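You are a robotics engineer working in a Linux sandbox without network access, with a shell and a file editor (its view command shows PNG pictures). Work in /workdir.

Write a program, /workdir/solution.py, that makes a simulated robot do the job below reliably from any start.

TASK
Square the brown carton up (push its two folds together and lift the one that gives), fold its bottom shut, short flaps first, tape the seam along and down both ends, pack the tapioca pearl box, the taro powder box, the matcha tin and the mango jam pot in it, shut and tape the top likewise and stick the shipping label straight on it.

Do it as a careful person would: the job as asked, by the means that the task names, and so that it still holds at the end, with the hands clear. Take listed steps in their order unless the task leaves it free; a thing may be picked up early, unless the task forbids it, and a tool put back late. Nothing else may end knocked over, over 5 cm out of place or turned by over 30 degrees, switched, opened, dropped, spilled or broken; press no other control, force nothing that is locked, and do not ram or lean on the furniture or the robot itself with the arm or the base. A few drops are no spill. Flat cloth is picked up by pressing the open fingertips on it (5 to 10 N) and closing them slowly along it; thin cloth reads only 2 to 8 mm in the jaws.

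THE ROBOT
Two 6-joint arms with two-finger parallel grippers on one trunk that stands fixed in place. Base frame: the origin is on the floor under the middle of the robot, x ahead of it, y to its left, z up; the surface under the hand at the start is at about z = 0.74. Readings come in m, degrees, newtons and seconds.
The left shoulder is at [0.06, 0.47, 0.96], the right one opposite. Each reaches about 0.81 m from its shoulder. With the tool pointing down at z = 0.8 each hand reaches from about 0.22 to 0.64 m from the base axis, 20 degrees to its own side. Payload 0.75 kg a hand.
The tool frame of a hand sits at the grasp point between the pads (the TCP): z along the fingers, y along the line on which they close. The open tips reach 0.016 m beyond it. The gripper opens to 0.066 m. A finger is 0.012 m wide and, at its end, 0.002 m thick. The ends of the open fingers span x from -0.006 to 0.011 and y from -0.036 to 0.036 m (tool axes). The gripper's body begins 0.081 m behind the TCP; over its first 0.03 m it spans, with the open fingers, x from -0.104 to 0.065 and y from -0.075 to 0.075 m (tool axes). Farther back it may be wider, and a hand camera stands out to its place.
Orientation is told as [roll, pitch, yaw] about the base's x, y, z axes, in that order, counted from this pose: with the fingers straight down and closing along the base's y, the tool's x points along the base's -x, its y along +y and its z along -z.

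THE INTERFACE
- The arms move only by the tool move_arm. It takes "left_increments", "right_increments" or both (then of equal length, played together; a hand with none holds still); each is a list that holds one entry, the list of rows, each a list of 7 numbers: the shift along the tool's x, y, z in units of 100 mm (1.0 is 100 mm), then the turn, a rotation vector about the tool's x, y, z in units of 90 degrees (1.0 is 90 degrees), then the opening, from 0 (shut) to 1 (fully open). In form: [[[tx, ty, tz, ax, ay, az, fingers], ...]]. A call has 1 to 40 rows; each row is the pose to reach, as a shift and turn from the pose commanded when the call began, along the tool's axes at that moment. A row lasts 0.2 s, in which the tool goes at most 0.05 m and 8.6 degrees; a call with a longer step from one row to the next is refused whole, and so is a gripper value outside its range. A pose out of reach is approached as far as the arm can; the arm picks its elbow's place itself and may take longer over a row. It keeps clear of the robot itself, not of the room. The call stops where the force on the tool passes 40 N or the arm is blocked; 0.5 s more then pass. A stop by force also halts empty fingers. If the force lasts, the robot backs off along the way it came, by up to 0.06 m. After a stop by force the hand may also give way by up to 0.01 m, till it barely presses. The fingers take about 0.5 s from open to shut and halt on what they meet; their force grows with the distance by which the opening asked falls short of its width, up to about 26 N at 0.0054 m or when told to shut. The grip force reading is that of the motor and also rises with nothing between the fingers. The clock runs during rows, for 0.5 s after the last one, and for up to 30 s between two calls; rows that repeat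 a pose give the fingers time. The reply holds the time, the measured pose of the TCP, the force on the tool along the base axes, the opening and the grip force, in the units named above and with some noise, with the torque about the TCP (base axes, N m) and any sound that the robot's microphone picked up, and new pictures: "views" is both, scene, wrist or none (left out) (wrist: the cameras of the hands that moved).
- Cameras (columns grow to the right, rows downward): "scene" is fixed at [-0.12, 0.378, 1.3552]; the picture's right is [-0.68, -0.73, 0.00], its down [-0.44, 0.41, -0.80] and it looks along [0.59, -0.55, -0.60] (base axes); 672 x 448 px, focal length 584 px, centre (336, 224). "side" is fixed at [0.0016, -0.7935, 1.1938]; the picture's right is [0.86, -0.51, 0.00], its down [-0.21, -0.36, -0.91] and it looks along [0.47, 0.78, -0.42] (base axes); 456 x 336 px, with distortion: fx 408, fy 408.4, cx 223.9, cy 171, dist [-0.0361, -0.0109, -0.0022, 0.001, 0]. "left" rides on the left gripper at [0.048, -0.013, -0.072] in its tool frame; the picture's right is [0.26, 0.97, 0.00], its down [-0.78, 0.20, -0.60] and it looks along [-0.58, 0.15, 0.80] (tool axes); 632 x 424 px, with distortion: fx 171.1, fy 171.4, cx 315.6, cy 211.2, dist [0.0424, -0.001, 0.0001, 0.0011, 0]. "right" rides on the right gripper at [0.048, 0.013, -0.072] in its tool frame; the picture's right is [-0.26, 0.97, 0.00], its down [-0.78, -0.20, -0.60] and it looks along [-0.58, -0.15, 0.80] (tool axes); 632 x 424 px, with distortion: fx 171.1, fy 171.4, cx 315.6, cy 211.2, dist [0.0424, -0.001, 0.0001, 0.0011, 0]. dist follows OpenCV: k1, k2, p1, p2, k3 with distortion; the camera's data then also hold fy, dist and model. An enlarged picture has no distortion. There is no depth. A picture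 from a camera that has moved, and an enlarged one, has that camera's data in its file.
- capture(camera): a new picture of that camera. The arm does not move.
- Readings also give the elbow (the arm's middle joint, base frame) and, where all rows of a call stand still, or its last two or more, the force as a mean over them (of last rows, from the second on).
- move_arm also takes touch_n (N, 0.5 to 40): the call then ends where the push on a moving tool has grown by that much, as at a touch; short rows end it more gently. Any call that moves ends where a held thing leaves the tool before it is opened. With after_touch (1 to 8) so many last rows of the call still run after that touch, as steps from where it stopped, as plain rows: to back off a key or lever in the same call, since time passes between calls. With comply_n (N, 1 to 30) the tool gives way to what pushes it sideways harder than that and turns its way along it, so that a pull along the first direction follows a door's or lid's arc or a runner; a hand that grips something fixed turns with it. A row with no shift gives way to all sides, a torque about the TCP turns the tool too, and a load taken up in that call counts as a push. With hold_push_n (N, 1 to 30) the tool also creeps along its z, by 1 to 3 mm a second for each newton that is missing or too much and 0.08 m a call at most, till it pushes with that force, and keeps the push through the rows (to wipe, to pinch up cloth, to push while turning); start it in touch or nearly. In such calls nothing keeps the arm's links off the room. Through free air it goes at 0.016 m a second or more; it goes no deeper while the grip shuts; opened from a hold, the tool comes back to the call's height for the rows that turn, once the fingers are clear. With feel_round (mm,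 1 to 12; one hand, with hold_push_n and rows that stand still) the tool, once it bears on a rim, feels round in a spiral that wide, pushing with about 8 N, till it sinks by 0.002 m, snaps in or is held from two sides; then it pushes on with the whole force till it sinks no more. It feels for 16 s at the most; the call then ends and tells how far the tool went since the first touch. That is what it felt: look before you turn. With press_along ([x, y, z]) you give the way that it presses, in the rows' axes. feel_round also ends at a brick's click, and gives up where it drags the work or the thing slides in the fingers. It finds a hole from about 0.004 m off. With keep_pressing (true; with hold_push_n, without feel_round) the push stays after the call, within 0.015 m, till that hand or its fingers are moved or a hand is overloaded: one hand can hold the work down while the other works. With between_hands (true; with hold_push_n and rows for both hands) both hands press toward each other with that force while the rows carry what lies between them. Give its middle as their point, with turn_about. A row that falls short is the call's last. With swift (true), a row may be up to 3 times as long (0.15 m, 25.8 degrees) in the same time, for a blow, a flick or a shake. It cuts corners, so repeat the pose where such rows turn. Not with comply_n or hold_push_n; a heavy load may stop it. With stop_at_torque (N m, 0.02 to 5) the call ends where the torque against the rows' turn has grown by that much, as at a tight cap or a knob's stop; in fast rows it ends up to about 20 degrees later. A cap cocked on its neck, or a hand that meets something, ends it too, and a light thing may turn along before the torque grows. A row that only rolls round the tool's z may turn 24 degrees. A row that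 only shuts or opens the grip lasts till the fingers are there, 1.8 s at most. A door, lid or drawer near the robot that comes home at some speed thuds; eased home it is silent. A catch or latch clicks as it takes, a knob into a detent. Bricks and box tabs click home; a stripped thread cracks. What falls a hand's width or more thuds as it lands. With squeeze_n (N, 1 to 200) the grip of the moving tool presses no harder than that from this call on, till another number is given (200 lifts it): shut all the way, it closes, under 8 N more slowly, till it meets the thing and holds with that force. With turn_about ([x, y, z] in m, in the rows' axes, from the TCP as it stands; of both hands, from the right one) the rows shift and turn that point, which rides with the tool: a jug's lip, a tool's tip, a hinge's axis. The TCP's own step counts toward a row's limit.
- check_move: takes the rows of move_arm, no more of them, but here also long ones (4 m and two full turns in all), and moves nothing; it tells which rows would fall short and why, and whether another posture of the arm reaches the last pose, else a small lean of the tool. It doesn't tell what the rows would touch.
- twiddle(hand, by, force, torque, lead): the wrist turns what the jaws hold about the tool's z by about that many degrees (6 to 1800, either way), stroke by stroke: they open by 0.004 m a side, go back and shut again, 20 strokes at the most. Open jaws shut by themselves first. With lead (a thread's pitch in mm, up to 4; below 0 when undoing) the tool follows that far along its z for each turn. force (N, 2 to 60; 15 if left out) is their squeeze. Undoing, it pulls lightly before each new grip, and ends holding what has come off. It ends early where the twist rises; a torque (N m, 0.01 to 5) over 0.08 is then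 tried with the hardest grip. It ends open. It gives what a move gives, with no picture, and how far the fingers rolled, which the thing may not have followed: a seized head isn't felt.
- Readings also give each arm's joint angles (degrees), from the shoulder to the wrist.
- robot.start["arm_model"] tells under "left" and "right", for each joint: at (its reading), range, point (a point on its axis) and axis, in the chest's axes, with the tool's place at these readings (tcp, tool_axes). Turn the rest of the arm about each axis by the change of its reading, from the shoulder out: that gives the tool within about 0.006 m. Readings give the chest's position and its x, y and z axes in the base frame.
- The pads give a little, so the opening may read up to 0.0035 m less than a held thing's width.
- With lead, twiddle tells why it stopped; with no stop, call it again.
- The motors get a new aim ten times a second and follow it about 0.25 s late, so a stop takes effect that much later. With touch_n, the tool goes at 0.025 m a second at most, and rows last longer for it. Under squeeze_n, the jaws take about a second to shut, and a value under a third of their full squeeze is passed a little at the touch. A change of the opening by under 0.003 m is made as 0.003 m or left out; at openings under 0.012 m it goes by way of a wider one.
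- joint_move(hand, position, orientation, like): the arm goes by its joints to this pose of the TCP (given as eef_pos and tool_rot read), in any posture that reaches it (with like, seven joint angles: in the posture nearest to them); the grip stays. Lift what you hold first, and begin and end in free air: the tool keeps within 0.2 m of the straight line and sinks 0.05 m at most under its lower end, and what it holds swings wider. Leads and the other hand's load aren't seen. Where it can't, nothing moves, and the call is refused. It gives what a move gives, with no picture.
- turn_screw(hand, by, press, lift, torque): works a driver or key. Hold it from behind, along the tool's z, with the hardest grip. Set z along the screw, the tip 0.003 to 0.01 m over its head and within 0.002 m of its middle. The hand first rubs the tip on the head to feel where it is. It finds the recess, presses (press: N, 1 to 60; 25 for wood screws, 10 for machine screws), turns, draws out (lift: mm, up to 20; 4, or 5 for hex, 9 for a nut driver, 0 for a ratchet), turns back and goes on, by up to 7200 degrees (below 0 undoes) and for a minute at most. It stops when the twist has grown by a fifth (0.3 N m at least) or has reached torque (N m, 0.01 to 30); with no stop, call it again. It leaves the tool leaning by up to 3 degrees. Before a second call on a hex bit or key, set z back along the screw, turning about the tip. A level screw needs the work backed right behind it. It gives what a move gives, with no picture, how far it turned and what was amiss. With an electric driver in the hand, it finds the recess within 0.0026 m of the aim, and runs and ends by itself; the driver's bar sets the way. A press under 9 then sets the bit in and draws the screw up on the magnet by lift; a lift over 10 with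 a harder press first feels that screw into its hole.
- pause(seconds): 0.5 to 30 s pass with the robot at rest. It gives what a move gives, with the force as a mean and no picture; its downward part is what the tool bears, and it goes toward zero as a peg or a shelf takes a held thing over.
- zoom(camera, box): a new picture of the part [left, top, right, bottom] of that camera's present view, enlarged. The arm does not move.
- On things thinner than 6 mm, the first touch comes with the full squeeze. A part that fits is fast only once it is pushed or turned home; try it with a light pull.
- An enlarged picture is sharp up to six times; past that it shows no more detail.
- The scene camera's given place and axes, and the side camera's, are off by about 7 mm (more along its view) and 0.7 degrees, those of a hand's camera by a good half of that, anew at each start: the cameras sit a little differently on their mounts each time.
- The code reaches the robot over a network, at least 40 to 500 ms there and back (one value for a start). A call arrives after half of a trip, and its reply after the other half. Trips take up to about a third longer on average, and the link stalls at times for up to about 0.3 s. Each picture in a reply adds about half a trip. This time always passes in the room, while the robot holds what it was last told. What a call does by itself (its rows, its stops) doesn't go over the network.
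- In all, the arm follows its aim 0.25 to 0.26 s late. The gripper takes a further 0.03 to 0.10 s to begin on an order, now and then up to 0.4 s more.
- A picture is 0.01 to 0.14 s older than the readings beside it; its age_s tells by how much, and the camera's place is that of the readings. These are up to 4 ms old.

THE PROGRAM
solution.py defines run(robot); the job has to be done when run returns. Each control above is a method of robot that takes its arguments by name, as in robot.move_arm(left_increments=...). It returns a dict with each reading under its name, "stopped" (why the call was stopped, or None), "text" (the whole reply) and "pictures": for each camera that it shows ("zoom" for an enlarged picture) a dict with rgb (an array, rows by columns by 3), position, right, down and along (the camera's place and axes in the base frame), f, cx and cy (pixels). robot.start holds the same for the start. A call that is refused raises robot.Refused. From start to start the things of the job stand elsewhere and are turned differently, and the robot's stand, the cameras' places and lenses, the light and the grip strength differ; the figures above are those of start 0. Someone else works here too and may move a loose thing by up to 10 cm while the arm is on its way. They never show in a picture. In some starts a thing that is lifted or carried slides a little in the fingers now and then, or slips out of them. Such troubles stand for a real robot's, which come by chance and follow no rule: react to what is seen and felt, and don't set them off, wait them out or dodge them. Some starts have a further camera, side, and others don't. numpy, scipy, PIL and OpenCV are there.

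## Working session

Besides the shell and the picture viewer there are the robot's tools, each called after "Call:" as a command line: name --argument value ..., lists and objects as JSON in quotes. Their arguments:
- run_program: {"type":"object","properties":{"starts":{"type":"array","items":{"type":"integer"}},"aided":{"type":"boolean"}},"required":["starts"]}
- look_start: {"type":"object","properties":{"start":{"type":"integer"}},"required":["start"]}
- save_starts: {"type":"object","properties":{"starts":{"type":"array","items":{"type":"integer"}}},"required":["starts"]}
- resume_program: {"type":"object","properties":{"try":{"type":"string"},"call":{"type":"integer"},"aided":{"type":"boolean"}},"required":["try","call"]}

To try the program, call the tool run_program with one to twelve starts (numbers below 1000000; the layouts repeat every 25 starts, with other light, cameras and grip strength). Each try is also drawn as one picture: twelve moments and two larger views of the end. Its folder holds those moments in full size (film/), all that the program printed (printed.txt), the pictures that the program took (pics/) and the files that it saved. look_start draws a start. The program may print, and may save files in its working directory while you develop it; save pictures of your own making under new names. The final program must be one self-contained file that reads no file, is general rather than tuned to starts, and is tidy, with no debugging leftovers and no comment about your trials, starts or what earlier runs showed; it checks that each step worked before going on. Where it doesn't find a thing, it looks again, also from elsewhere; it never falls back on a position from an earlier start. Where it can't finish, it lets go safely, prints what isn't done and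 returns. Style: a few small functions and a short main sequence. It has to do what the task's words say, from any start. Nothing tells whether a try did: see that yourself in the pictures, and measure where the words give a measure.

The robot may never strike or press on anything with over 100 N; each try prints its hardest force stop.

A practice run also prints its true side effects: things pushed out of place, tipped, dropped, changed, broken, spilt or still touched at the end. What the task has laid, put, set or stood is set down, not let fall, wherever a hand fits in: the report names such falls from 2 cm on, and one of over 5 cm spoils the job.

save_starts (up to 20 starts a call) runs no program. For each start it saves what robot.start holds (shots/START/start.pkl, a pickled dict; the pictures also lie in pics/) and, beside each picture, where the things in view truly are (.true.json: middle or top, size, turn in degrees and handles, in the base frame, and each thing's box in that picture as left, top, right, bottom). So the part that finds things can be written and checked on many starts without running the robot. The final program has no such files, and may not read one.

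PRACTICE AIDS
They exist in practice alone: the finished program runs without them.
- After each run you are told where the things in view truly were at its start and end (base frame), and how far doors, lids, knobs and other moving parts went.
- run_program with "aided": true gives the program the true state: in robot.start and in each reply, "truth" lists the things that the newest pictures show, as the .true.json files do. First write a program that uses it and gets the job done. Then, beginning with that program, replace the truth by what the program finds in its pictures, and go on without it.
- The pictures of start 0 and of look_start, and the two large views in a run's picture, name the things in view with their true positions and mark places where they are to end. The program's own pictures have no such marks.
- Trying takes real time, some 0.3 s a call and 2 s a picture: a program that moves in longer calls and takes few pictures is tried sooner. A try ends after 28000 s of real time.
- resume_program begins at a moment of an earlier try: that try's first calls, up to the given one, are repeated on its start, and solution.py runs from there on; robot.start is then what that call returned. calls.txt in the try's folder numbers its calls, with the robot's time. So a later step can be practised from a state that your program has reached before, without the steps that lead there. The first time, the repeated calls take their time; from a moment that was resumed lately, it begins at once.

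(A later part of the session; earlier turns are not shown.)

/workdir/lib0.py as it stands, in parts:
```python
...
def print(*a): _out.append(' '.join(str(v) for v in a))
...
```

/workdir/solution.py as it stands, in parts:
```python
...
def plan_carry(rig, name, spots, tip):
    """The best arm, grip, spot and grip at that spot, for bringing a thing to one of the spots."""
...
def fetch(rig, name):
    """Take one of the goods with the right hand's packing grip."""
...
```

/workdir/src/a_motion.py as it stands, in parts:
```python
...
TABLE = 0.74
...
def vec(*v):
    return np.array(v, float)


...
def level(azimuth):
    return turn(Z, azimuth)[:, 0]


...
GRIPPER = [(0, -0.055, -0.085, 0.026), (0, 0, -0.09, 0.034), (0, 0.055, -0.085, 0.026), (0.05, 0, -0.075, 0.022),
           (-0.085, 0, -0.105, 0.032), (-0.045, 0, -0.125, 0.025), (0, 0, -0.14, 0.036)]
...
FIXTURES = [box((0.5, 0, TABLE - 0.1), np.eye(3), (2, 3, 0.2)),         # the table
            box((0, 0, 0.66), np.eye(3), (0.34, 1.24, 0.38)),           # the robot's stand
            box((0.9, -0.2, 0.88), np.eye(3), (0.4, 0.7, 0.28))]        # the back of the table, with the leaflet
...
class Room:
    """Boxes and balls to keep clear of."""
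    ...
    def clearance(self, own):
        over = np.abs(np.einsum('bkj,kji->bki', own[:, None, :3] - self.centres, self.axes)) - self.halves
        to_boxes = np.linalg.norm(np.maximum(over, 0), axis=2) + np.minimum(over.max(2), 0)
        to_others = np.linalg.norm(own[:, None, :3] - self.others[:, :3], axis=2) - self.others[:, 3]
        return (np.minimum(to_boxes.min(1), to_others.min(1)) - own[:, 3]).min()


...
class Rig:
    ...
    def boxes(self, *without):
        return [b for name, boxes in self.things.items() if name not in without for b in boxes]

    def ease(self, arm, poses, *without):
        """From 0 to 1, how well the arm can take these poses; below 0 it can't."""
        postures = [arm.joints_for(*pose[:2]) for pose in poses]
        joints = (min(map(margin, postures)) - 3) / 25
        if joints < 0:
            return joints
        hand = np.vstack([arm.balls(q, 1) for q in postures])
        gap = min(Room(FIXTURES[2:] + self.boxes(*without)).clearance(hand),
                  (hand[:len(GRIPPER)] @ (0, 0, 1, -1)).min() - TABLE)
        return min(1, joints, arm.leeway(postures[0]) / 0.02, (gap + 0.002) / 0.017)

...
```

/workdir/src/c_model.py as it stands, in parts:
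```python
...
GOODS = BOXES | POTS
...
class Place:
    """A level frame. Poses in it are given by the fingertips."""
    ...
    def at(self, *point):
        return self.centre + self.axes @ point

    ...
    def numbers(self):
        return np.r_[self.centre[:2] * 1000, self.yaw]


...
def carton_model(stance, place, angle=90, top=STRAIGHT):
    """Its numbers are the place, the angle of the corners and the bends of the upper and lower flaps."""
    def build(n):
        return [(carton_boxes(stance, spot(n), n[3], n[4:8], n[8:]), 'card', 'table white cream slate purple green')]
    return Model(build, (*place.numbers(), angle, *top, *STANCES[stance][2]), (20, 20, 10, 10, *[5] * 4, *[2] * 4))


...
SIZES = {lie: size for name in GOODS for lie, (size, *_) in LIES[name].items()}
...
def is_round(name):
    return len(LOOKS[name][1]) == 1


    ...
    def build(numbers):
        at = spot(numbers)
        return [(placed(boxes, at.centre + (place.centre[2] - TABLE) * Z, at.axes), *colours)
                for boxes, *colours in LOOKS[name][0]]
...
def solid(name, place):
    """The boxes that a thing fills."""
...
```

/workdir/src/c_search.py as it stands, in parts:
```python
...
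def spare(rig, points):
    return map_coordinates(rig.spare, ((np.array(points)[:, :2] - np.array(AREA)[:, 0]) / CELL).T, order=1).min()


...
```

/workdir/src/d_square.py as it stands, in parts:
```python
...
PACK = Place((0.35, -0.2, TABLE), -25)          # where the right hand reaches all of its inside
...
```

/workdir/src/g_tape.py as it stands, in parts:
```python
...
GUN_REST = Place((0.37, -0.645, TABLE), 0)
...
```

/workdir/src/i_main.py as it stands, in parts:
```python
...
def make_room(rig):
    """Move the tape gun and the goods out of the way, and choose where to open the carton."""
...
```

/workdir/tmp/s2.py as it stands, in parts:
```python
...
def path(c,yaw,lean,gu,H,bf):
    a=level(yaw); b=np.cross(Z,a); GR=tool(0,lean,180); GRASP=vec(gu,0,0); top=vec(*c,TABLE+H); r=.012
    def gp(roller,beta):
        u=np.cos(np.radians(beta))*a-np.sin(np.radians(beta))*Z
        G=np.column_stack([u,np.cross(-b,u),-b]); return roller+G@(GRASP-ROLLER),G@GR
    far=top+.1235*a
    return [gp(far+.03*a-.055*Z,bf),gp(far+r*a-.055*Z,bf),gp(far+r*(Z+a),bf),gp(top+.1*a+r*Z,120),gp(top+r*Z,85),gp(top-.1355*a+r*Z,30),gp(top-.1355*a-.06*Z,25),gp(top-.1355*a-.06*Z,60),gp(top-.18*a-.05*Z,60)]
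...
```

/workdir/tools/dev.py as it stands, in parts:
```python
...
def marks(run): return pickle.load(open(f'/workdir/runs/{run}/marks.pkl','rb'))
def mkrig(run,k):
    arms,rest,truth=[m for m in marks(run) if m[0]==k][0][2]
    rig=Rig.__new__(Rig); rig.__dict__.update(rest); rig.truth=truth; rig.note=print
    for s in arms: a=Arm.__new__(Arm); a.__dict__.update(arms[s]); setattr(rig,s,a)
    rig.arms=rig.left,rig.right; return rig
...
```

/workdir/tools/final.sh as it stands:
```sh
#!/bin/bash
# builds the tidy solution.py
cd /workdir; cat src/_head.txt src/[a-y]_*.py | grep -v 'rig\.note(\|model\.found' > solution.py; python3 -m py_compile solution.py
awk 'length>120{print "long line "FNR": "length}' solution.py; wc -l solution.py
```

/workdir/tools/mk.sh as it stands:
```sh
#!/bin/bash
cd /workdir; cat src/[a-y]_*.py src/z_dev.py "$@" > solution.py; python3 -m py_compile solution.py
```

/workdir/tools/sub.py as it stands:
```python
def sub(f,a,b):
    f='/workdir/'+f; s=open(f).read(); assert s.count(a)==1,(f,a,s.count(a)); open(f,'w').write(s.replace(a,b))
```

View /workdir/tmp/leaf.png

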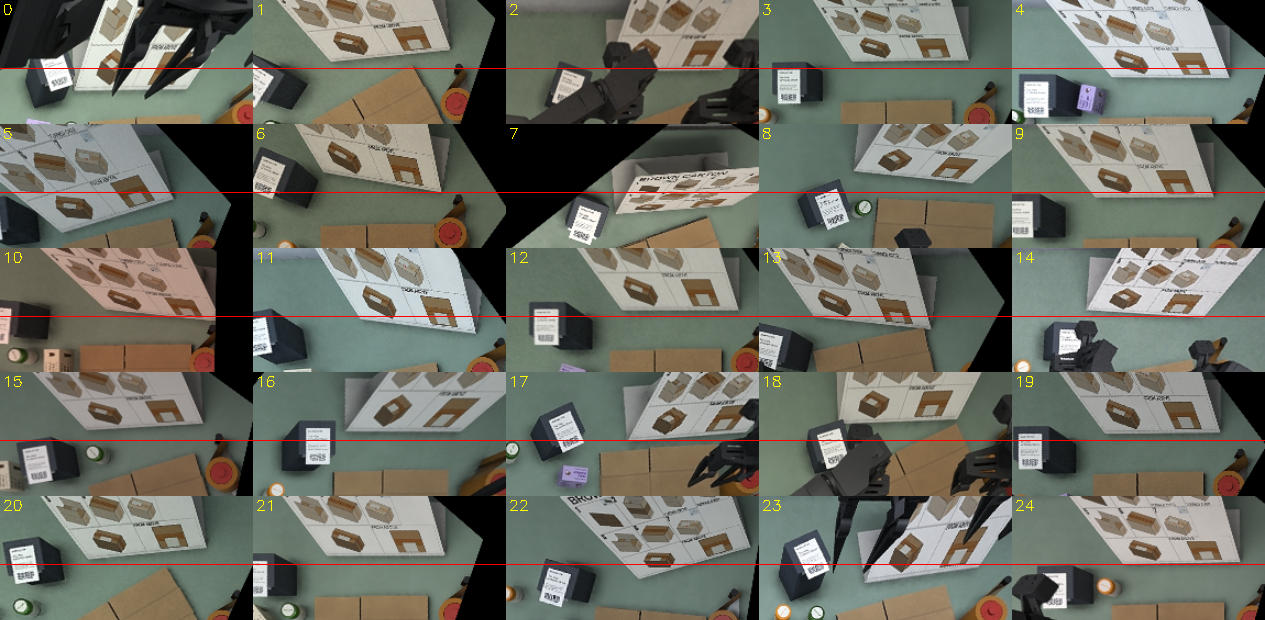

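View /workdir/tmp/leaf2.png

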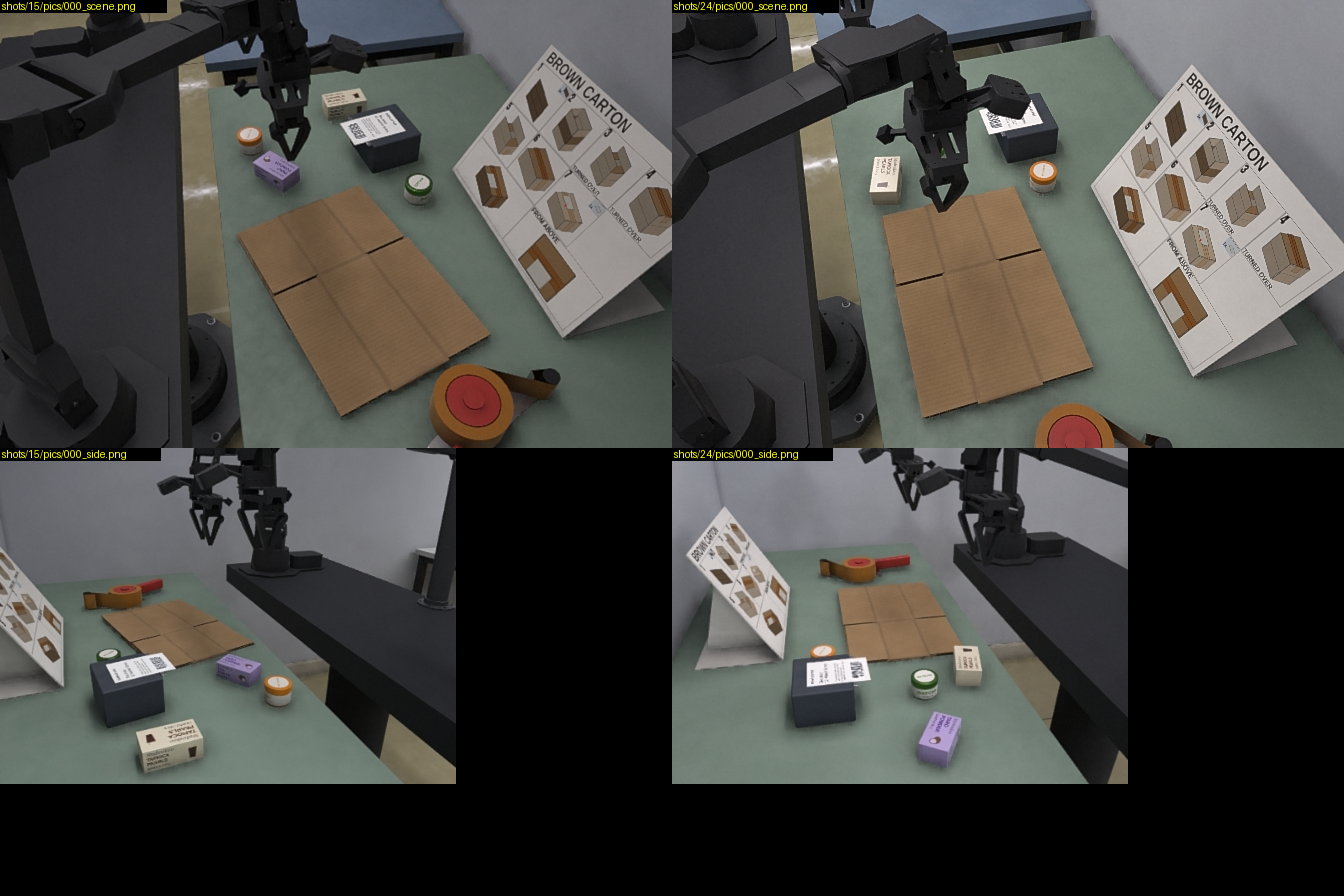

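```bash
cd /workdir && grep -n "ease(" src/*.py | cut -c1-200; cat src/g_tape.py
```

```text
src/a_motion.py:300:    def ease(self, arm, poses, *without):
src/a_motion.py:367:    def release(self, arms, opening, lift):
src/d_square.py:169:    rig.release([arm], 0.6, 0.07)
src/d_square.py:207:    rig.release(rig.arms, 0.5, 0.07)
src/d_square.py:215:    rig.release(rig.arms, 0.5, 0.07)
src/e_flaps.py:107:    rig.release([left], 0.6, 0.07)
src/f_goods.py:38:    def ease(grip):
src/f_goods.py:40:        return rig.ease(arm, [(pos + up * Z, rot) for up in (0, 0.025, 0.048, 0.07)], name), grip
src/f_goods.py:43:    return max(ease((spin, *style)) for spin in spins)
src/f_goods.py:110:    def ease(place):
src/f_goods.py:113:    if ease(rig.places[name]) < least:
src/f_goods.py:114:        shift(rig, name, [(min(merit, ease(place)), place) for merit, place in free_spots(rig, name, *area)])
src/g_tape.py:33:    rig.release([rig.right], 0.8, 0.09)


# ---------------------------------------------------------------- the tape gun

ROLLER = vec(0.228, -0.0325, 0)         # from the middle of the handle: x along it, z along the roll's axis
GUN = [(0.1245, 0.0265, 0, 0.06), (0.18, -0.015, 0, 0.035), (0.217, -0.025, 0, 0.033), (-0.05, 0, 0, 0.022),
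       (0, 0, 0, 0.022)]
GUN_HEIGHT = 0.029
GUN_GRASP = vec(0.0406, 0, 0.001), tool(0, 42, 180)
GUN_REST = Place((0.37, -0.645, TABLE), 0)
END = LENGTH / 2 + CARD + 0.012         # the roller's middle when it touches an end wall


def handle_pose(place, rot, height=0.0, grip=None):
    return place.at(*(GUN_GRASP[0] + (GUN_HEIGHT + height) * Z)), place.axes @ rot, grip


def grasp_gun(rig, rot, name='tape gun', width=0.02):
    """The hand leans outward as far as it must to get there."""
    arm, place = rig.right, rig.places[name]
    across = place.axes.T @ unit(np.cross(place.centre - SHOULDER['right'], Z))
    rot = max((turn(across, lean) @ rot for lean in range(0, 36, 5)),
              key=lambda rot: min(8, margin(arm.joints_for(*handle_pose(place, rot, 0.09)[:2]))))
    rig.travel(arm, *handle_pose(place, rot, 0.09, 0.8))
    place = confirm(rig, arm, name)
    rig.move({arm: [handle_pose(place, rot, 0.06), handle_pose(place, rot)]}, step=0.012)
    shut_on(rig, arm, name, width)
    del rig.things[name]
    return place


def leave_gun(rig, place, name='tape gun'):
    rig.release([rig.right], 0.8, 0.09)
    rig.places[name] = place
    locate(rig, name, [look(rig, rig.right)])


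def slide_gun(rig, goal, name='tape gun'):
    """Bring it along the table to this place, unless it is there."""
    for tries_left in (2, 1, 0):
        if rig.places[name].near(goal, 0.025, 12):
            return
        if not tries_left:
            raise Failed('the tape gun is not at its place')
        grasp_gun(rig, tool(0, -10), name)
        rig.move({rig.right: [handle_pose(goal, tool(0, -10))]}, step=0.012)
        leave_gun(rig, goal, name)


def turn_gun_over(rig):
    """Raised by the end of its handle, it swings down in the fingers; the hand rolls over and lays it back."""
    def swing(roll):
        return [(GUN_REST.at(0.24, 0, 0.036) - 0.275 * turn(Y, rise)[:, 0], tool(0, 0.75 * rise - 10, roll), None)
                for rise in range(0, 76, 5)]

    slide_gun(rig, GUN_REST.shifted(-0.075, 0, 0), 'upturned gun')
    grasp_gun(rig, tool(0, -10, 180), 'upturned gun')
    rig.move({rig.right: swing(180) + [swing(roll)[-1] for roll in (90, 0)] + swing(0)[::-1]}, step=0.012)
    leave_gun(rig, GUN_REST)


def tip_gun_down(rig):
    """It stands on the rim of its roll: draw it to its place and lean it over till it settles on its plate."""
    arm, rot, place = rig.right, tool(0, -10), GUN_REST.shifted(-0.05, 0, 0)
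    grasp_gun(rig, rot, 'gun on edge', 0.032)
    rig.move({arm: [handle_pose(place, rot), handle_pose(place, turn(X, 50) @ rot, 0.012)]}, step=0.012)
    rig.go(arm, grip=0.8)
    rig.go(arm, arm.aim[0] - 0.06 * arm.aim[1][:, 2])
    rig.go(arm, *handle_pose(GUN_REST, rot, 0.05))
    leave_gun(rig, GUN_REST)


def bring_gun(rig, goal):
    """Bring it to this place, right side up."""
    if 'gun on edge' in rig.things:
        tip_gun_down(rig)
    if 'upturned gun' in rig.things:
        turn_gun_over(rig)
    slide_gun(rig, goal)


def carry_gun(arm, grasp):
    """grasp: the hand's pose in the gun's frame."""
    def in_hand(point):
        return grasp[1].T @ (point - grasp[0])

    arm.load = [(*in_hand(ball[:3]), ball[3]) for ball in GUN]
    arm.weight, arm.point = (3.0, in_hand(vec(0.105, 0.01, 0))), in_hand(ROLLER)


def see_grasp(rig):
    """The gun sags in the fingers. Gives the hand's pose in the gun's frame."""
    view = look(rig, rig.right)
    pos, rot = rig.right.pose()

    def grasp(n):
        return GUN_GRASP[0] + n[:3] / 1000, rotmat(np.radians(n[3:])) @ GUN_GRASP[1]

    def build(n):
        at, own = grasp(n)
        axes = rot @ own.T
        return [(placed(boxes, pos - axes @ (at + GUN_HEIGHT * Z), axes), *colours)
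                for boxes, *colours in LOOKS['tape gun'][0]]

    model = Model(build, (-3, 0, -1, 0, -7, -1), (3, 1, 3, 1, 7, 1), 0.008)
    fit([view], model, (24, 12, 6, 3, 2))
    rig.note('grasp', model)
    if model.share < 0.3:
        raise Failed('the tape gun does not sit well in the fingers')
    carry_gun(rig.right, grasp(model.numbers))
    return grasp(model.numbers)


def gun_pose(top, grasp, along, height, slope):
    """The roller is at this point of the seam; at slope 90 the handle stands straight over it."""
    axes = top.axes @ turn(Y, slope) @ turn(X, 90)
    return top.at(along, 0, height) + axes @ (grasp[0] - ROLLER), axes @ grasp[1], None


def take_gun(rig, top):
    """Bring it to the carton's far end."""
    bring_gun(rig, GUN_REST)
    arm, place = rig.right, grasp_gun(rig, GUN_GRASP[1])
    carry_gun(arm, GUN_GRASP)
    arm.source = arm.aim
    rig.move({arm: [handle_pose(place, GUN_GRASP[1], 0.12)]}, step=0.012)
    rig.travel(arm, *gun_pose(top, see_grasp(rig), END + 0.025, 0.05, 100))


def put_gun_down(rig, place=GUN_REST):
    arm = rig.right
    if arm.load:
        rig.travel(arm, *handle_pose(GUN_REST, GUN_GRASP[1], 0.11))
        rig.move({arm: [handle_pose(GUN_REST, GUN_GRASP[1], 0.03)]}, step=0.012)
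        arm.unload()
        rig.move({arm: [handle_pose(GUN_REST, GUN_GRASP[1])]}, step=0.008)
        leave_gun(rig, GUN_REST)
    bring_gun(rig, place)


def hold_aside(rig, top):
    """The left hand leaves the seam and bears on the carton next to it."""
    left, rot = rig.left, tool(-65, 65)
    left.push = 0 * Z
    rig.move({left: [(left.aim[0] + top.axes @ vec(0, aside, 0.03), None, None) for aside in (0, 0.1)]})
    rig.move({left: [top.pose(vec(0, 0.064, height), rot) for height in (0.02, 0)]}, step=0.015)
    bear_down(rig, left, 18)


class Strip:
    """A strip of tape, laid part by part. Each part gives whether it has stuck: tape that sticks is heard to rip
    off the roll every few centimetres, and a strip that ends is heard to snap."""

    def __init__(self, rig, top):
        self.rig, self.top, self.grasp = rig, top, see_grasp(rig)
        self.steepest = next((slope for slope in range(135, 110, -3) if margin(
            rig.right.joints_for(*gun_pose(top, self.grasp, END + 0.012, -0.035, slope)[:2])) > 12), 110)

    def roll(self, points, push=0 * X, step=0.008):
        """Lead the roller through these points. Gives what was heard."""
        self.rig.right.push = self.top.axes @ push
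        poses = [gun_pose(self.top, self.grasp, along, height, min(slope, self.steepest))
                 for along, height, slope in points]
        reply = self.rig.move({self.rig.right: poses}, step=step)
        return ''.join(line for line in reply['text'].splitlines() if line.startswith('heard'))

    def sticks(self, *legs):
        sounds = ''.join(self.roll(*leg) for leg in legs)
        return sounds.count('rip') >= 3 and 'snap' not in sounds

    def far_wall(self):
        self.roll([(END + 0.025, 0.05, 100), (END + 0.025, -0.02, 120)], step=0.025)
        for push in (4.5, 6, 7):
            self.roll([(END + 0.012, -0.035, 135)], step=0.025)
            self.roll([(END - 0.002, -0.034, 135)], (1 - push) * X, 0.004)
            if 'rip' in self.roll([(END - 0.002, 0, 135)], Z - push * X):
                return True
        return False

    def far_half(self):
        round_the_edge = (END - 0.001, 0.012, 130), (END - 0.005, 0.03, 125), (END - 0.018, 0.028, 120)
        return self.sticks((round_the_edge, Z - 2 * X),
                           ([(END - 0.02, 0.012, 120)], -2 * X - 6 * Z),
                           ([(0.07, 0.012, 100), (0.01, 0.012, 85)], -1.5 * X - 6 * Z))

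    def near_half(self):
        hold_aside(self.rig, self.top)
        return self.sticks(([(-0.06, 0.012, 65), (-0.105, 0.012, 45), (-0.125, 0.012, 35)], -0.5 * X - 5 * Z),
                           ([(-0.142, 0.008, 30)], -Z),
                           ([(-0.142, -0.006, 30), (-0.13, -0.006, 30)], 0 * X),
                           ([(0.008 - END, -0.006, 30)], 5 * X))

    def near_wall(self):
        for push in (5, 6.5, 8):
            self.roll([(0.008 - END, -0.006, 30)], push * X)
            if 'rip' in self.roll([(0.008 - END, -0.039, 30)], push * X - Z):
                return True
        return False

    def cut_off(self):
        arm = self.rig.right
        along, height, _ = self.top.axes.T @ (arm.aim[0] + arm.aim[1] @ arm.point - self.top.centre)
        if along < -LENGTH / 2:
            self.roll([(-END - 0.025, height, 40)])
            self.roll([(-END - 0.04, 0.05, 45), (-END - 0.025, 0.12, 58)], step=0.015)
        else:
            self.roll([(along + 0.02, 0.05, 100)])


def lay_tape(rig, top):
    """One strip from the far wall over the top and down the near wall; a second one if that is not whole."""
    for _ in range(2):
        strip = Strip(rig, top)
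        whole = strip.far_wall() and strip.far_half() and strip.near_half() and strip.near_wall()
        strip.cut_off()
        if whole:
            return
    raise Failed('the tape does not stick')
```

```bash
cd /workdir; ls -t tmp/*.py | head -20; ls runs | tail -90 | tr '\n' ' '
```

```text
tmp/leaf.py
tmp/reach.py
tmp/trail176.py
tmp/put31.py
tmp/put30.py
tmp/put29.py
tmp/sites.py
tmp/trail175.py
tmp/maps.py
tmp/q.py
tmp/open_log.py
tmp/ed.py
tmp/pv.py
tmp/pf2.py
tmp/pf.py
tmp/g8.py
tmp/g7.py
tmp/flip6.py
tmp/flip5.py
tmp/flip2.py
109_start317 109_start318 109_start320 109_start322 110_start310 111_start1 111_start11 111_start16 111_start22 111_start5 111_start7 112_start1 112_start16 112_start22 112_start5 113_start16 113_start22 113_start5 113_start7 114_start12 114_start310 114_start4 114_start7 115_start7 116_start7 117_start1 117_start11 117_start2 117_start3 117_start6 117_start9 118_start1 118_start11 118_start15 118_start17 118_start20 118_start22 118_start24 118_start3 118_start310 118_start6 118_start7 118_start9 119_start1 119_start16 119_start3 119_start9 120_start14 120_start19 120_start2 120_start8 121_start400 121_start402 121_start404 121_start405 121_start408 121_start412 121_start413 121_start414 121_start416 121_start418 121_start421 121_start423 122_start400 122_start413 122_start414 122_start416 123_start414 124_start414 125_start414 126_start414 127_start414 128_start416 129_start12 129_start22 129_start4 129_start5 130_start5 131_start501 131_start503 131_start506 131_start507 131_start509 131_start510 131_start511 131_start514 131_start515 131_start517 131_start519 131_start520 
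```

```bash
cd /workdir && ls -t tmp/*.py | tail -n +20 | tr '\n' ' '; cat tools/sub.py; sed -n 1,161p src/c_model.py; grep -n "def opening_place" -A22 src/d_square.py; nproc
```

```text
tmp/flip2.py tmp/flip4.py tmp/flip3.py tmp/flip1.py tmp/edge2.py tmp/gs.py tmp/fa.py tmp/gun2.py tmp/gun.py tmp/g6.py tmp/inside.py tmp/slip.py tmp/c9.py tmp/edge.py tmp/q17.py tmp/g5.py tmp/fb.py tmp/ends.py tmp/sg.py tmp/lb.py tmp/tw.py tmp/g4.py tmp/lf2.py tmp/op.py tmp/ko4.py tmp/ko3.py tmp/ko2.py tmp/g3.py tmp/g2.py tmp/g1.py tmp/lf.py tmp/sv.py tmp/cov.py tmp/m14.py tmp/pin6.py tmp/pin5.py tmp/pin4.py tmp/pin3.py tmp/pin2.py tmp/pin.py tmp/ko.py tmp/z2.py tmp/t2.py tmp/w9.py tmp/z1.py tmp/w8.py tmp/w7.py tmp/w6.py tmp/t1.py tmp/w5.py tmp/w4.py tmp/w3.py tmp/w2.py tmp/w1.py tmp/p2.py tmp/p1.py tmp/v12.py tmp/v11.py tmp/v10.py tmp/v9.py tmp/v8.py tmp/v7.py tmp/v6.py tmp/v5.py tmp/v4.py tmp/v3.py tmp/v2.py tmp/v1.py tmp/design2.py tmp/design.py tmp/d2.py tmp/lay.py tmp/d1.py tmp/s2.py tmp/f1.py tmp/s1.py def sub(f,a,b):
    f='/workdir/'+f; s=open(f).read(); assert s.count(a)==1,(f,a,s.count(a)); open(f,'w').write(s.replace(a,b))


# ---------------------------------------------------------------- the things

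LENGTH, WIDTH, HEIGHT, FLAP, CARD = 0.24, 0.17, 0.1, 0.0865, 0.0035
BOXES = {'tapioca pearl box': ('cream white', 0.095, 0.052, 0.04), 'taro powder box': ('purple', 0.085, 0.05, 0.036)}
POTS = {'matcha tin': ('green', 0.054, 0.054, 0.041), 'mango jam pot': ('orange', 0.054, 0.054, 0.041)}
GOODS = BOXES | POTS
STRAIGHT, SHORT_FOLDED = (0, 0, 0, 0), (82, 0, 82, 0)       # the bends of the far, left, near and right flap
AJAR, SHUT = (88, 50, 88, 50), (90, 90, 90, 90)
STANCES = {                             # the carton's axes, the height of its middle, and its lower flaps
    'lying': (np.column_stack([-Y, Z, -X]), CARD, STRAIGHT),
    'on its flaps': (np.eye(3), 0.137, STRAIGHT),
    'on its end': (turn(Y, -90), 0.1235, SHUT),
    'upright': (np.eye(3), 0.054, SHUT),
}


class Place:
    """A level frame. Poses in it are given by the fingertips."""

    def __init__(self, centre, yaw):
        self.centre, self.yaw, self.axes = np.array(centre, float), yaw, turn(Z, yaw)

    def at(self, *point):
        return self.centre + self.axes @ point

    def shifted(self, *point):
        return Place(self.at(*point), self.yaw)

    def toward(self, other, share):
        return Place(self.centre + (other.centre - self.centre) * share, self.yaw + (other.yaw - self.yaw) * share)

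    def near(self, other, metres, degrees):
        return np.linalg.norm(self.centre - other.centre) < metres and abs(self.yaw - other.yaw) < degrees

    def pose(self, tips, rot, grip=None):
        return self.at(*(tips - TIP * rot[:, 2])), self.axes @ rot, grip

    def numbers(self):
        return np.r_[self.centre[:2] * 1000, self.yaw]


def spot(numbers):
    """The place on the table that a model's first three numbers tell."""
    return Place((numbers[0] / 1000, numbers[1] / 1000, TABLE), numbers[2])


def placed(boxes, origin, axes):
    return [(origin + axes @ centre, axes @ own, half) for centre, own, half in boxes]


def carton_boxes(stance, place, angle, top, bottom):
    """Walls and flaps. The place of a lying carton is the middle of the long wall on which it lies."""
    boxes, short = [], level(angle)
    walls = [(X * LENGTH, short, WIDTH), (short * WIDTH, -X, LENGTH),
             (-X * LENGTH, -short, WIDTH), (-short * WIDTH, X, LENGTH)]
    for k, (across, along, length) in enumerate(walls):
        out = vec(along[1], -along[0], 0)
        middle, hinge = (across + CARD * out) / 2, HEIGHT / 2 + (0.0005 if k % 2 else -0.003)
        boxes.append(box(middle, np.column_stack([along, out, Z]), (length, CARD, 2 * hinge)))
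        for side, bend in ((1, top[k]), (-1, bottom[k])):
            axes = turn(along, -side * bend) @ np.column_stack([along, out, side * Z])
            boxes.append(box(middle + side * hinge * Z + axes[:, 2] * FLAP / 2, axes, (length - 0.004, CARD, FLAP)))
    axes, height, _ = STANCES[stance]
    middle = height * Z + (stance == 'lying') * axes @ short * WIDTH / 2
    return placed(boxes, place.at(*middle), place.axes @ axes)


def carton_model(stance, place, angle=90, top=STRAIGHT):
    """Its numbers are the place, the angle of the corners and the bends of the upper and lower flaps."""
    def build(n):
        return [(carton_boxes(stance, spot(n), n[3], n[4:8], n[8:]), 'card', 'table white cream slate purple green')]
    return Model(build, (*place.numbers(), angle, *top, *STANCES[stance][2]), (20, 20, 10, 10, *[5] * 4, *[2] * 4))


def flat_model(place):
    return Model(lambda n: [(carton_boxes('lying', spot(n), 2, STRAIGHT, STRAIGHT), 'card', 'table')],
                 place.numbers(), (50, 50, 20))


def disc(centre, radius, thickness, count=8):
    size = 2 * radius * 0.995, 2 * radius * np.tan(np.pi / count / 2), thickness
    return [box(centre, turn(Z, a), size) for a in np.arange(count) * 180 / count]


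def block(size, colours, middle=(0, 0)):
    return [box((*middle, size[2] / 2), np.eye(3), size)], colours, 'table card'


def lies(name, colour, length, width, height):
    """The ways in which one of the goods may lie, each a quarter turn from the last: its size, parts and yaws."""
    def slices(size, tip, *spans):
        return [b for low, high, radius in spans for b in
                placed(disc(((low + high - height) / 2 * Z), radius, high - low), size[2] / 2 * Z, turn(Y, tip))]

    upright, tipped = (length, width, height), (height, width, length)
    if name in BOXES:
        return {name + how: (size, [block(size, colour)], range(0, 180, 6)) for how, size in
                (('', upright), (' on its end', tipped), (' on its side', (length, height, width)))}
    foot, jar = (0.0005, 0.004, 0.0253), (0.0005, 0.029, 0.0253)
    lid, sticker = (0.029, 0.041, 0.0266), (0.0406, 0.041, 0.0205)
    plain, whole = (colour, 'table card white cream'), (colour + ' white cream', 'table card')
    return {name + how: (size, [(slices(size, tip, *spans), *colours) for colours, *spans in parts], yaws)
            for how, size, tip, yaws, *parts in
            (('', upright, 0, [0], (plain, lid), (('white cream', colour), sticker)),
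             (' on its side', tipped, -90, range(-180, 180, 10), (whole, jar, lid), (plain, lid)),
             (' on its lid', upright, 180, [0], (whole, jar, lid), (plain, foot)))}


HANDLE = [box((0, 0, 0), np.eye(3), (0.127, 0.0195, 0.0325))]      # the parts of the tape gun
ROLL, HUB = disc((0.1245, 0.0265, 0), 0.0528, 0.053, 12), disc((0.1245, 0.0265, 0.026), 0.0377, 0.0004, 12)
PLATE = [box((x, y, -0.029), turn(Z, yaw), (length, width, 0.002)) for x, y, yaw, length, width in
         ((0.103, 0.017, 0, 0.102, 0.05), (0.123, -0.002, -5.4, 0.137, 0.036), (0.183, -0.003, -42, 0.1, 0.028))]


def gun(origin, rise, roll, *parts):
    axes = turn(Y, -rise) @ turn(X, roll)
    return [(placed(boxes, vec(*origin), axes), *colours)
            for boxes, *colours in ((HANDLE, 'red', 'table card white'), *parts)], range(-180, 180, 4)


GUN_LIES = {                            # the ways in which it may lie
    'tape gun': gun((0, 0, 0.029), 0, 0, (ROLL, 'orange', 'table card white'), (HUB, 'red', 'orange')),
    'upturned gun': gun((0.075, 0, 0.022), 3, 180, (ROLL + PLATE, 'orange white slate', 'table card'),
                        (PLATE, 'white slate', 'table orange red')),
    'gun on edge': gun((0.05, 0, 0.034), 21.3, -90,
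                       (disc((0.1245, 0.0265, 0), 0.0528, 0.049, 12), 'orange card', 'table white slate')),
}
LIES = {name: lies(name, *GOODS[name]) for name in GOODS}
SIZES = {lie: size for name in GOODS for lie, (size, *_) in LIES[name].items()}
LOOKS = {                               # each thing's parts, and the yaws at which to seek it
    **{lie: looks for name in GOODS for lie, (_, *looks) in LIES[name].items()},
    'label': ([([box((0, 0, 0.075), np.eye(3), (0.114, 0.076, 0.0004))], 'white cream', 'slate black table'),
               block((0.118, 0.12, 0.074), 'slate', (0.026, 0))], range(-60, 61, 6)),
    **GUN_LIES,
}


def is_round(name):
    return len(LOOKS[name][1]) == 1


def thing_model(name, place):
    def build(numbers):
        at = spot(numbers)
        return [(placed(boxes, at.centre + (place.centre[2] - TABLE) * Z, at.axes), *colours)
                for boxes, *colours in LOOKS[name][0]]
    return Model(build, place.numbers(), (20, 20, 0.1 if is_round(name) else 20), 0.008)


def solid(name, place):
    """The boxes that a thing fills."""
    if name == 'tape gun':
        boxes = [*LOOKS[name][0][0][0], *disc((0.1245, 0.0265, 0.029), 0.053, 0.058, 4),
                 box((0.195, -0.018, 0.029), np.eye(3), (0.095, 0.06, 0.058))]
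    elif is_round(name):
        boxes = disc((0, 0, 0.0205), 0.027, 0.041, 4)
    else:
        boxes = [b for part in LOOKS[name][0] for b in part[0]]
    return placed(boxes, place.centre, place.axes)
38:def opening_place(rig):
39-    """Where the left hand reaches the flat carton, clear of the robot, and the carton has room to rise."""
40-    outline = [(0.137, y, 0) for y in np.linspace(-0.29, 0.14, 12)] + [(x, 0.15, 0) for x in (0, 0.05, 0.1)]
41-    outline.append((-0.145, 0.045, 0))
42-
43-    def merit(flat):
44-        q = rig.left.joints_for(*pin_pose(flat, -0.012, 0.001)[:2])
45-        return min(1, spare(rig, [flat.at(*point) for point in outline]) / 0.015, (margin(q - rig.left.offset) - 5) / 9,
46-                   rig.left.leeway(q, -9 * Z) / 0.02, (flat.at(-0.137, -0.29, 0)[0] - 0.17) / 0.03,
47-                   (flat.centre[0] - 0.37) / 0.08) - flat.at(-0.1, 0, 0)[1]
48-
49-    return max((spot(n) for n in product(range(420, 481, 5), range(-230, -119, 10), range(-24, 1, 3))), key=merit)
50-
51-
52-def bear_down(rig, arm, force):
53-    """Press on what is just below. Gives the height at which the fingertips come to rest."""
54-    arm.push = -force * Z
55-    rig.move({arm: [(None, None, None)] * 2})
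56-    return arm.tips()[2] - TABLE
57-
58-
59-def press_pose(flat, height=0.011, tilt=1.2):
60-    """Astride the lower layer's hinge, the flat carton rocks till both right fingertips bear on it."""
2
```

```bash
cd /workdir && cp -r src old/src_v11_copy && python3 - <<'E'
import sys; sys.path.insert(0,'tools')
from sub import sub
sub('src/a_motion.py',"joints = (min(map(margin, postures)) - 3) / 25","joints = (min(map(margin, postures)) - 1) / 27")
sub('src/a_motion.py',"""        gap = min(Room(FIXTURES[2:] + self.boxes(*without)).clearance(hand),
                  (hand[:len(GRIPPER)] @ (0, 0, 1, -1)).min() - TABLE)
""","""        gap = min(Room(self.boxes(*without)).clearance(hand), Room(FIXTURES[::2]).clearance(hand[:len(GRIPPER)]))
""")
E
rm -r old/src_v11_copy
cat > tmp/mc.py <<'E'
import sys,os,time; sys.path.insert(0,'tools')
from dev import *
part=int(sys.argv[1]); N=int(sys.argv[2])
runs={}
for d in sorted(os.listdir('runs')):
    if int(d[:3])>=111 and os.path.exists(f'runs/{d}/marks.pkl'):
        try:
            if any(m[0]==1 for m in marks(d)): runs[int(d.split('start')[1])%25]=d
        except Exception as e: pass
if part==0: print(sorted(runs))
def fake_shift(rig,name,spots,then=None):
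    arm,grip,place,last=plan_carry(rig,name,spots,90 if then else 0)
    rig.places[name]=Place(place.centre,place.yaw+last[0]); rig.things[name]=solid(name,rig.places[name]); rig.count+=1
shift=fake_shift
import dev; dev.shift=fake_shift; dev.pick=lambda *a:None; dev.bring_gun=lambda *a:None
def outline(name,p):
    h=vec(*SIZES[name])/2
    if is_round(name): return np.array([(*p.at(0,0,.02),.027)])
    return np.array([(*p.at(x*(h[0]-.004),y*(h[1]-.004),.004),.004) for x in np.linspace(-1,1,7) for y in np.linspace(-1,1,4)])
rng=np.random.default_rng(part)
for lay in sorted(runs)[part::2]:
  for k in range(N):
    rig=mkrig(runs[lay],1); rig.note=lambda *a:None; rig.count=0
    name=list(GOODS)[k%4]; p0=rig.places[name]
    for _ in range(100):
        p=Place(p0.centre+level(rng.uniform(0,360))*rng.uniform(.05,.1),p0.yaw+(0 if is_round(name) else rng.uniform(-20,20)))
        low=np.vstack([outline(name,p),outline(name,p)*(1,1,0,1)+(0,0,TABLE+.004,0)]) if not is_round(name) else np.array([(*p.at(0,0,z),.027) for z in (.005,.02)])
        if Room(rig.boxes(name)).clearance(low)>0.003 and spare(rig,[p.centre])>0.03: break
    else: continue
    rig.places[name]=p; rig.things[name]=solid(name,p)
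    rig.places['tape gun']=GUN_REST; rig.things['tape gun']=solid('tape gun',GUN_REST)
    t=time.time(); stage='room'
    try:
        dev.make_room(rig); stage='fetch'
        m=carton_model('upright',PACK); rig.things['carton']=m.build(m.numbers)[0][0]
        for g in GOODS: dev.fetch(rig,g); del rig.things[g]
        r='ok'
    except Failed as e: r=f'FAIL {stage} {e}'
    print(lay,name[:5],p0.numbers().round(),p.numbers().round(),r,rig.count,round(time.time()-t),flush=True)
E
export OMP_NUM_THREADS=1 OPENBLAS_NUM_THREADS=1; (timeout 540 python3 tmp/mc.py 0 8 > tmp/mc0.txt 2>&1 &) ; timeout 540 python3 tmp/mc.py 1 8 > tmp/mc1.txt 2>&1; sleep 5; head -3 tmp/mc0.txt; cat tmp/mc[01].txt | wc -l; grep -h -v " ok " tmp/mc[01].txt
```

```text
[0, 1, 2, 3, 4, 5, 6, 7, 8, 9, 10, 11, 12, 13, 14, 15, 16, 17, 19, 20, 22, 24]
0 tapio [343. 188. 176.] [302. 140. 158.] ok 4 13
0 taro  [472. 179.  81.] [504. 138.  90.] ok 4 13
78
[0, 1, 2, 3, 4, 5, 6, 7, 8, 9, 10, 11, 12, 13, 14, 15, 16, 17, 19, 20, 22, 24]
8 match [616. -57.   0.] [684. -52.   0.] FAIL room the matcha tin is out of reach 1 2
```

```bash
cd /workdir && echo "def main(rig): steps(rig,0,1)" > exp/r01.py && tools/mk.sh exp/r01.py
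```

```text
(no output)
```

Call:
run_program --starts '[515]' --aided true

```text
start 515: the program ran to its end; ended at 213 s after 94 calls; force stops 0; side effects: none; picture: runs/132_start515/film.png
truly, at the start (base frame, m): brown carton middle [0.43, -0.181, 0.742], turned -73.0 degrees; tapioca pearl box middle [0.554, 0.233, 0.76], turned 4.0 degrees; brown carton inside top [0.388, -0.194, 0.828], turned -73.0 degrees; taro powder box middle [0.365, 0.037, 0.758], turned 128.0 degrees; matcha tin middle [0.632, -0.084, 0.76], turned 42.0 degrees; mango jam pot middle [0.324, 0.145, 0.76], turned 70.0 degrees; shipping label middle [0.576, 0.063, 0.815], turned -80.0 degrees; brown carton left bottom flap middle [0.334, -0.173, 0.749], turned to 0.0 degrees (shut 90.0, open 0.0); brown carton left wall middle [0.42, -0.147, 0.749], turned to 2.0 degrees (shut 90.0, open 0.0); brown carton front bottom flap middle [0.34, -0.208, 0.742], turned to 0.0 degrees (shut 90.0, open 0.0); brown carton left top flap middle [0.507, -0.122, 0.749], turned to 0.0 degrees (shut 90.0, open 0.0); brown carton front top flap middle [0.52, -0.154, 0.742], turned to 0.0 degrees (shut 90.0, open 0.0); brown carton back bottom flap middle [0.389, -0.371, 0.752], turned to 0.0 degrees (shut 90.0, open 0.0); brown carton back wall middle [0.479, -0.344, 0.752], turned to 178.0 degrees (shut 90.0, open 0.0); brown carton right bottom flap middle [0.403, -0.403, 0.745], turned to -0.0 degrees (shut 90.0, open 0.0); brown carton right wall middle [0.489, -0.378, 0.745], turned to 2.0 degrees (shut 90.0, open 0.0)
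truly, at the end (base frame, m): brown carton middle [0.43, -0.181, 0.742], turned -73.0 degrees; tapioca pearl box middle [0.554, 0.233, 0.76], turned 4.0 degrees; brown carton inside top [0.388, -0.194, 0.828], turned -73.0 degrees; taro powder box middle [0.297, 0.263, 0.758], turned -90.0 degrees; matcha tin middle [0.416, 0.1, 0.761], turned 56.0 degrees; mango jam pot middle [0.324, 0.145, 0.76], turned 70.0 degrees; shipping label middle [0.576, 0.063, 0.815], turned -80.0 degrees; label feeder middle [0.601, 0.068, 0.777], turned -80.0 degrees; brown carton left top flap middle [0.507, -0.122, 0.749], turned to 0.0 degrees (shut 90.0, open 0.0); brown carton left wall middle [0.42, -0.147, 0.749], turned to 2.0 degrees (shut 90.0, open 0.0); brown carton front top flap middle [0.52, -0.154, 0.742], turned to 0.0 degrees (shut 90.0, open 0.0); brown carton left bottom flap middle [0.334, -0.173, 0.749], turned to 0.0 degrees (shut 90.0, open 0.0); brown carton front bottom flap middle [0.34, -0.208, 0.742], turned to 0.0 degrees (shut 90.0, open 0.0)
truly, parts that move: brown carton left bottom flap turns from 90 (shut) to 0 (open) degrees: 0 at the start, 0 to 0 on the way, 0 at the end; brown carton left wall turns from 90 (shut) to 0 (open) degrees: 2 at the start, 2 to 2 on the way, 2 at the end; brown carton front bottom flap turns from 90 (shut) to 0 (open) degrees: 0 at the start, 0 to 0 on the way, 0 at the end; brown carton left top flap turns from 90 (shut) to 0 (open) degrees: 0 at the start, 0 to 0 on the way, 0 at the end; brown carton front top flap turns from 90 (shut) to 0 (open) degrees: 0 at the start, 0 to 0 on the way, 0 at the end; brown carton back bottom flap turns from 90 (shut) to 0 (open) degrees: 0 at the start, 0 to 0 on the way,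 0 at the end; brown carton back wall turns from 90 (shut) to 0 (open) degrees: 178 at the start, 178 to 178 on the way, 178 at the end; brown carton right bottom flap turns from 90 (shut) to 0 (open) degrees: -0 at the start, -0 to -0 on the way, -0 at the end
```

```bash
cd /workdir && cat runs/132_start515/out.txt | cut -c1-170; cat runs/131_start515/calls.txt | sed -n 60,125p | tr '\n' ';'
```

```text
== 0 survey at call 0
[54] flat [ 433.  -181.6   16.7] share 0.98
[54] tapioc 556 234 4 sh 0.74 e 2 1 0  
[54] taro p 367 37 128 sh 0.89 e 2 0 0  
[54] matcha 634 -84 0 sh 0.76 e 2 0 0  
[54] mango  325 144 0 sh 0.92 e 1 -1 0  
[54] label 577 64 10 sh 0.80 e 1 1 0  
[54] tape g 473 -621 34 sh 0.80 e 3 0 0  
== 1 make_room at call 54
[57] tape g 472 -622 34 sh 0.80 e 1 -1 0  
[64] tape g 371 -643 0 sh 0.79 e 2 -1 0  
[64] plan taro powder box left (180, 15, 0, 0, 0) [300. 260. -90.] (180, 15, 0, 0, 0, 0)
[68] taro p 368 37 128 sh 1.00 e 3 0 0  
[79] taro p 298 264 90 sh 1.00 e 1 1 0  
[79] plan matcha tin right (30, 45, 0, 0, 0) [420. 100.   0.] (45, 45, 0, 0, 0, 0)
[83] matcha 634 -83 0 sh 1.00 e 2 1 0  
[94] matcha 418 100 45 sh 0.93 e 2 0 45  
[94] goal [ 450. -220.  -24.]
== end at call 94
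60 149.9 s move_arm;61 150.9 s move_arm;62 152.3 s move_arm;63 153.3 s pause;64 153.4 s capture;65 159.0 s move_arm;66 162.6 s move_arm;67 163.7 s pause;68 163.7 s capture;69 164.6 s move_arm;70 166.2 s move_arm;71 167.7 s move_arm;72 169.1 s move_arm;73 176.9 s move_arm;74 178.5 s move_arm;75 179.9 s move_arm;76 181.0 s move_arm;77 182.4 s move_arm;78 183.5 s pause;79 183.5 s capture;80 191.6 s move_arm;81 198.2 s move_arm;82 199.2 s pause;83 199.3 s capture;84 200.3 s move_arm;85 201.7 s move_arm;86 203.2 s move_arm;87 204.2 s move_arm;88 205.8 s move_arm;89 206.6 s move_arm;90 207.7 s move_arm;91 208.8 s pause;92 208.8 s capture;93 212.5 s move_arm;94 213.6 s pause;95 213.7 s capture;96 222.4 s move_arm;97 226.6 s move_arm;98 227.7 s pause;99 227.7 s capture;100 233.0 s move_arm;101 234.1 s pause;102 234.1 s capture;103 241.1 s move_arm;104 242.1 s pause;105 242.2 s capture;106 246.4 s move_arm;107 247.5 s pause;108 247.6 s capture;109 256.3 s move_arm;110 259.7 s move_arm;111 260.7 s pause;112 260.8 s capture;113 265.7 s move_arm;114 266.8 s pause;115 266.8 s capture;116 273.0 s move_arm;117 278.9 s move_arm;118 280.0 s pause;119 280.0 s capture;120 283.1 s move_arm;121 284.2 s pause;122 284.2 s capture;123 286.8 s move_arm;124 287.8 s pause;125 287.9 s capture;
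```

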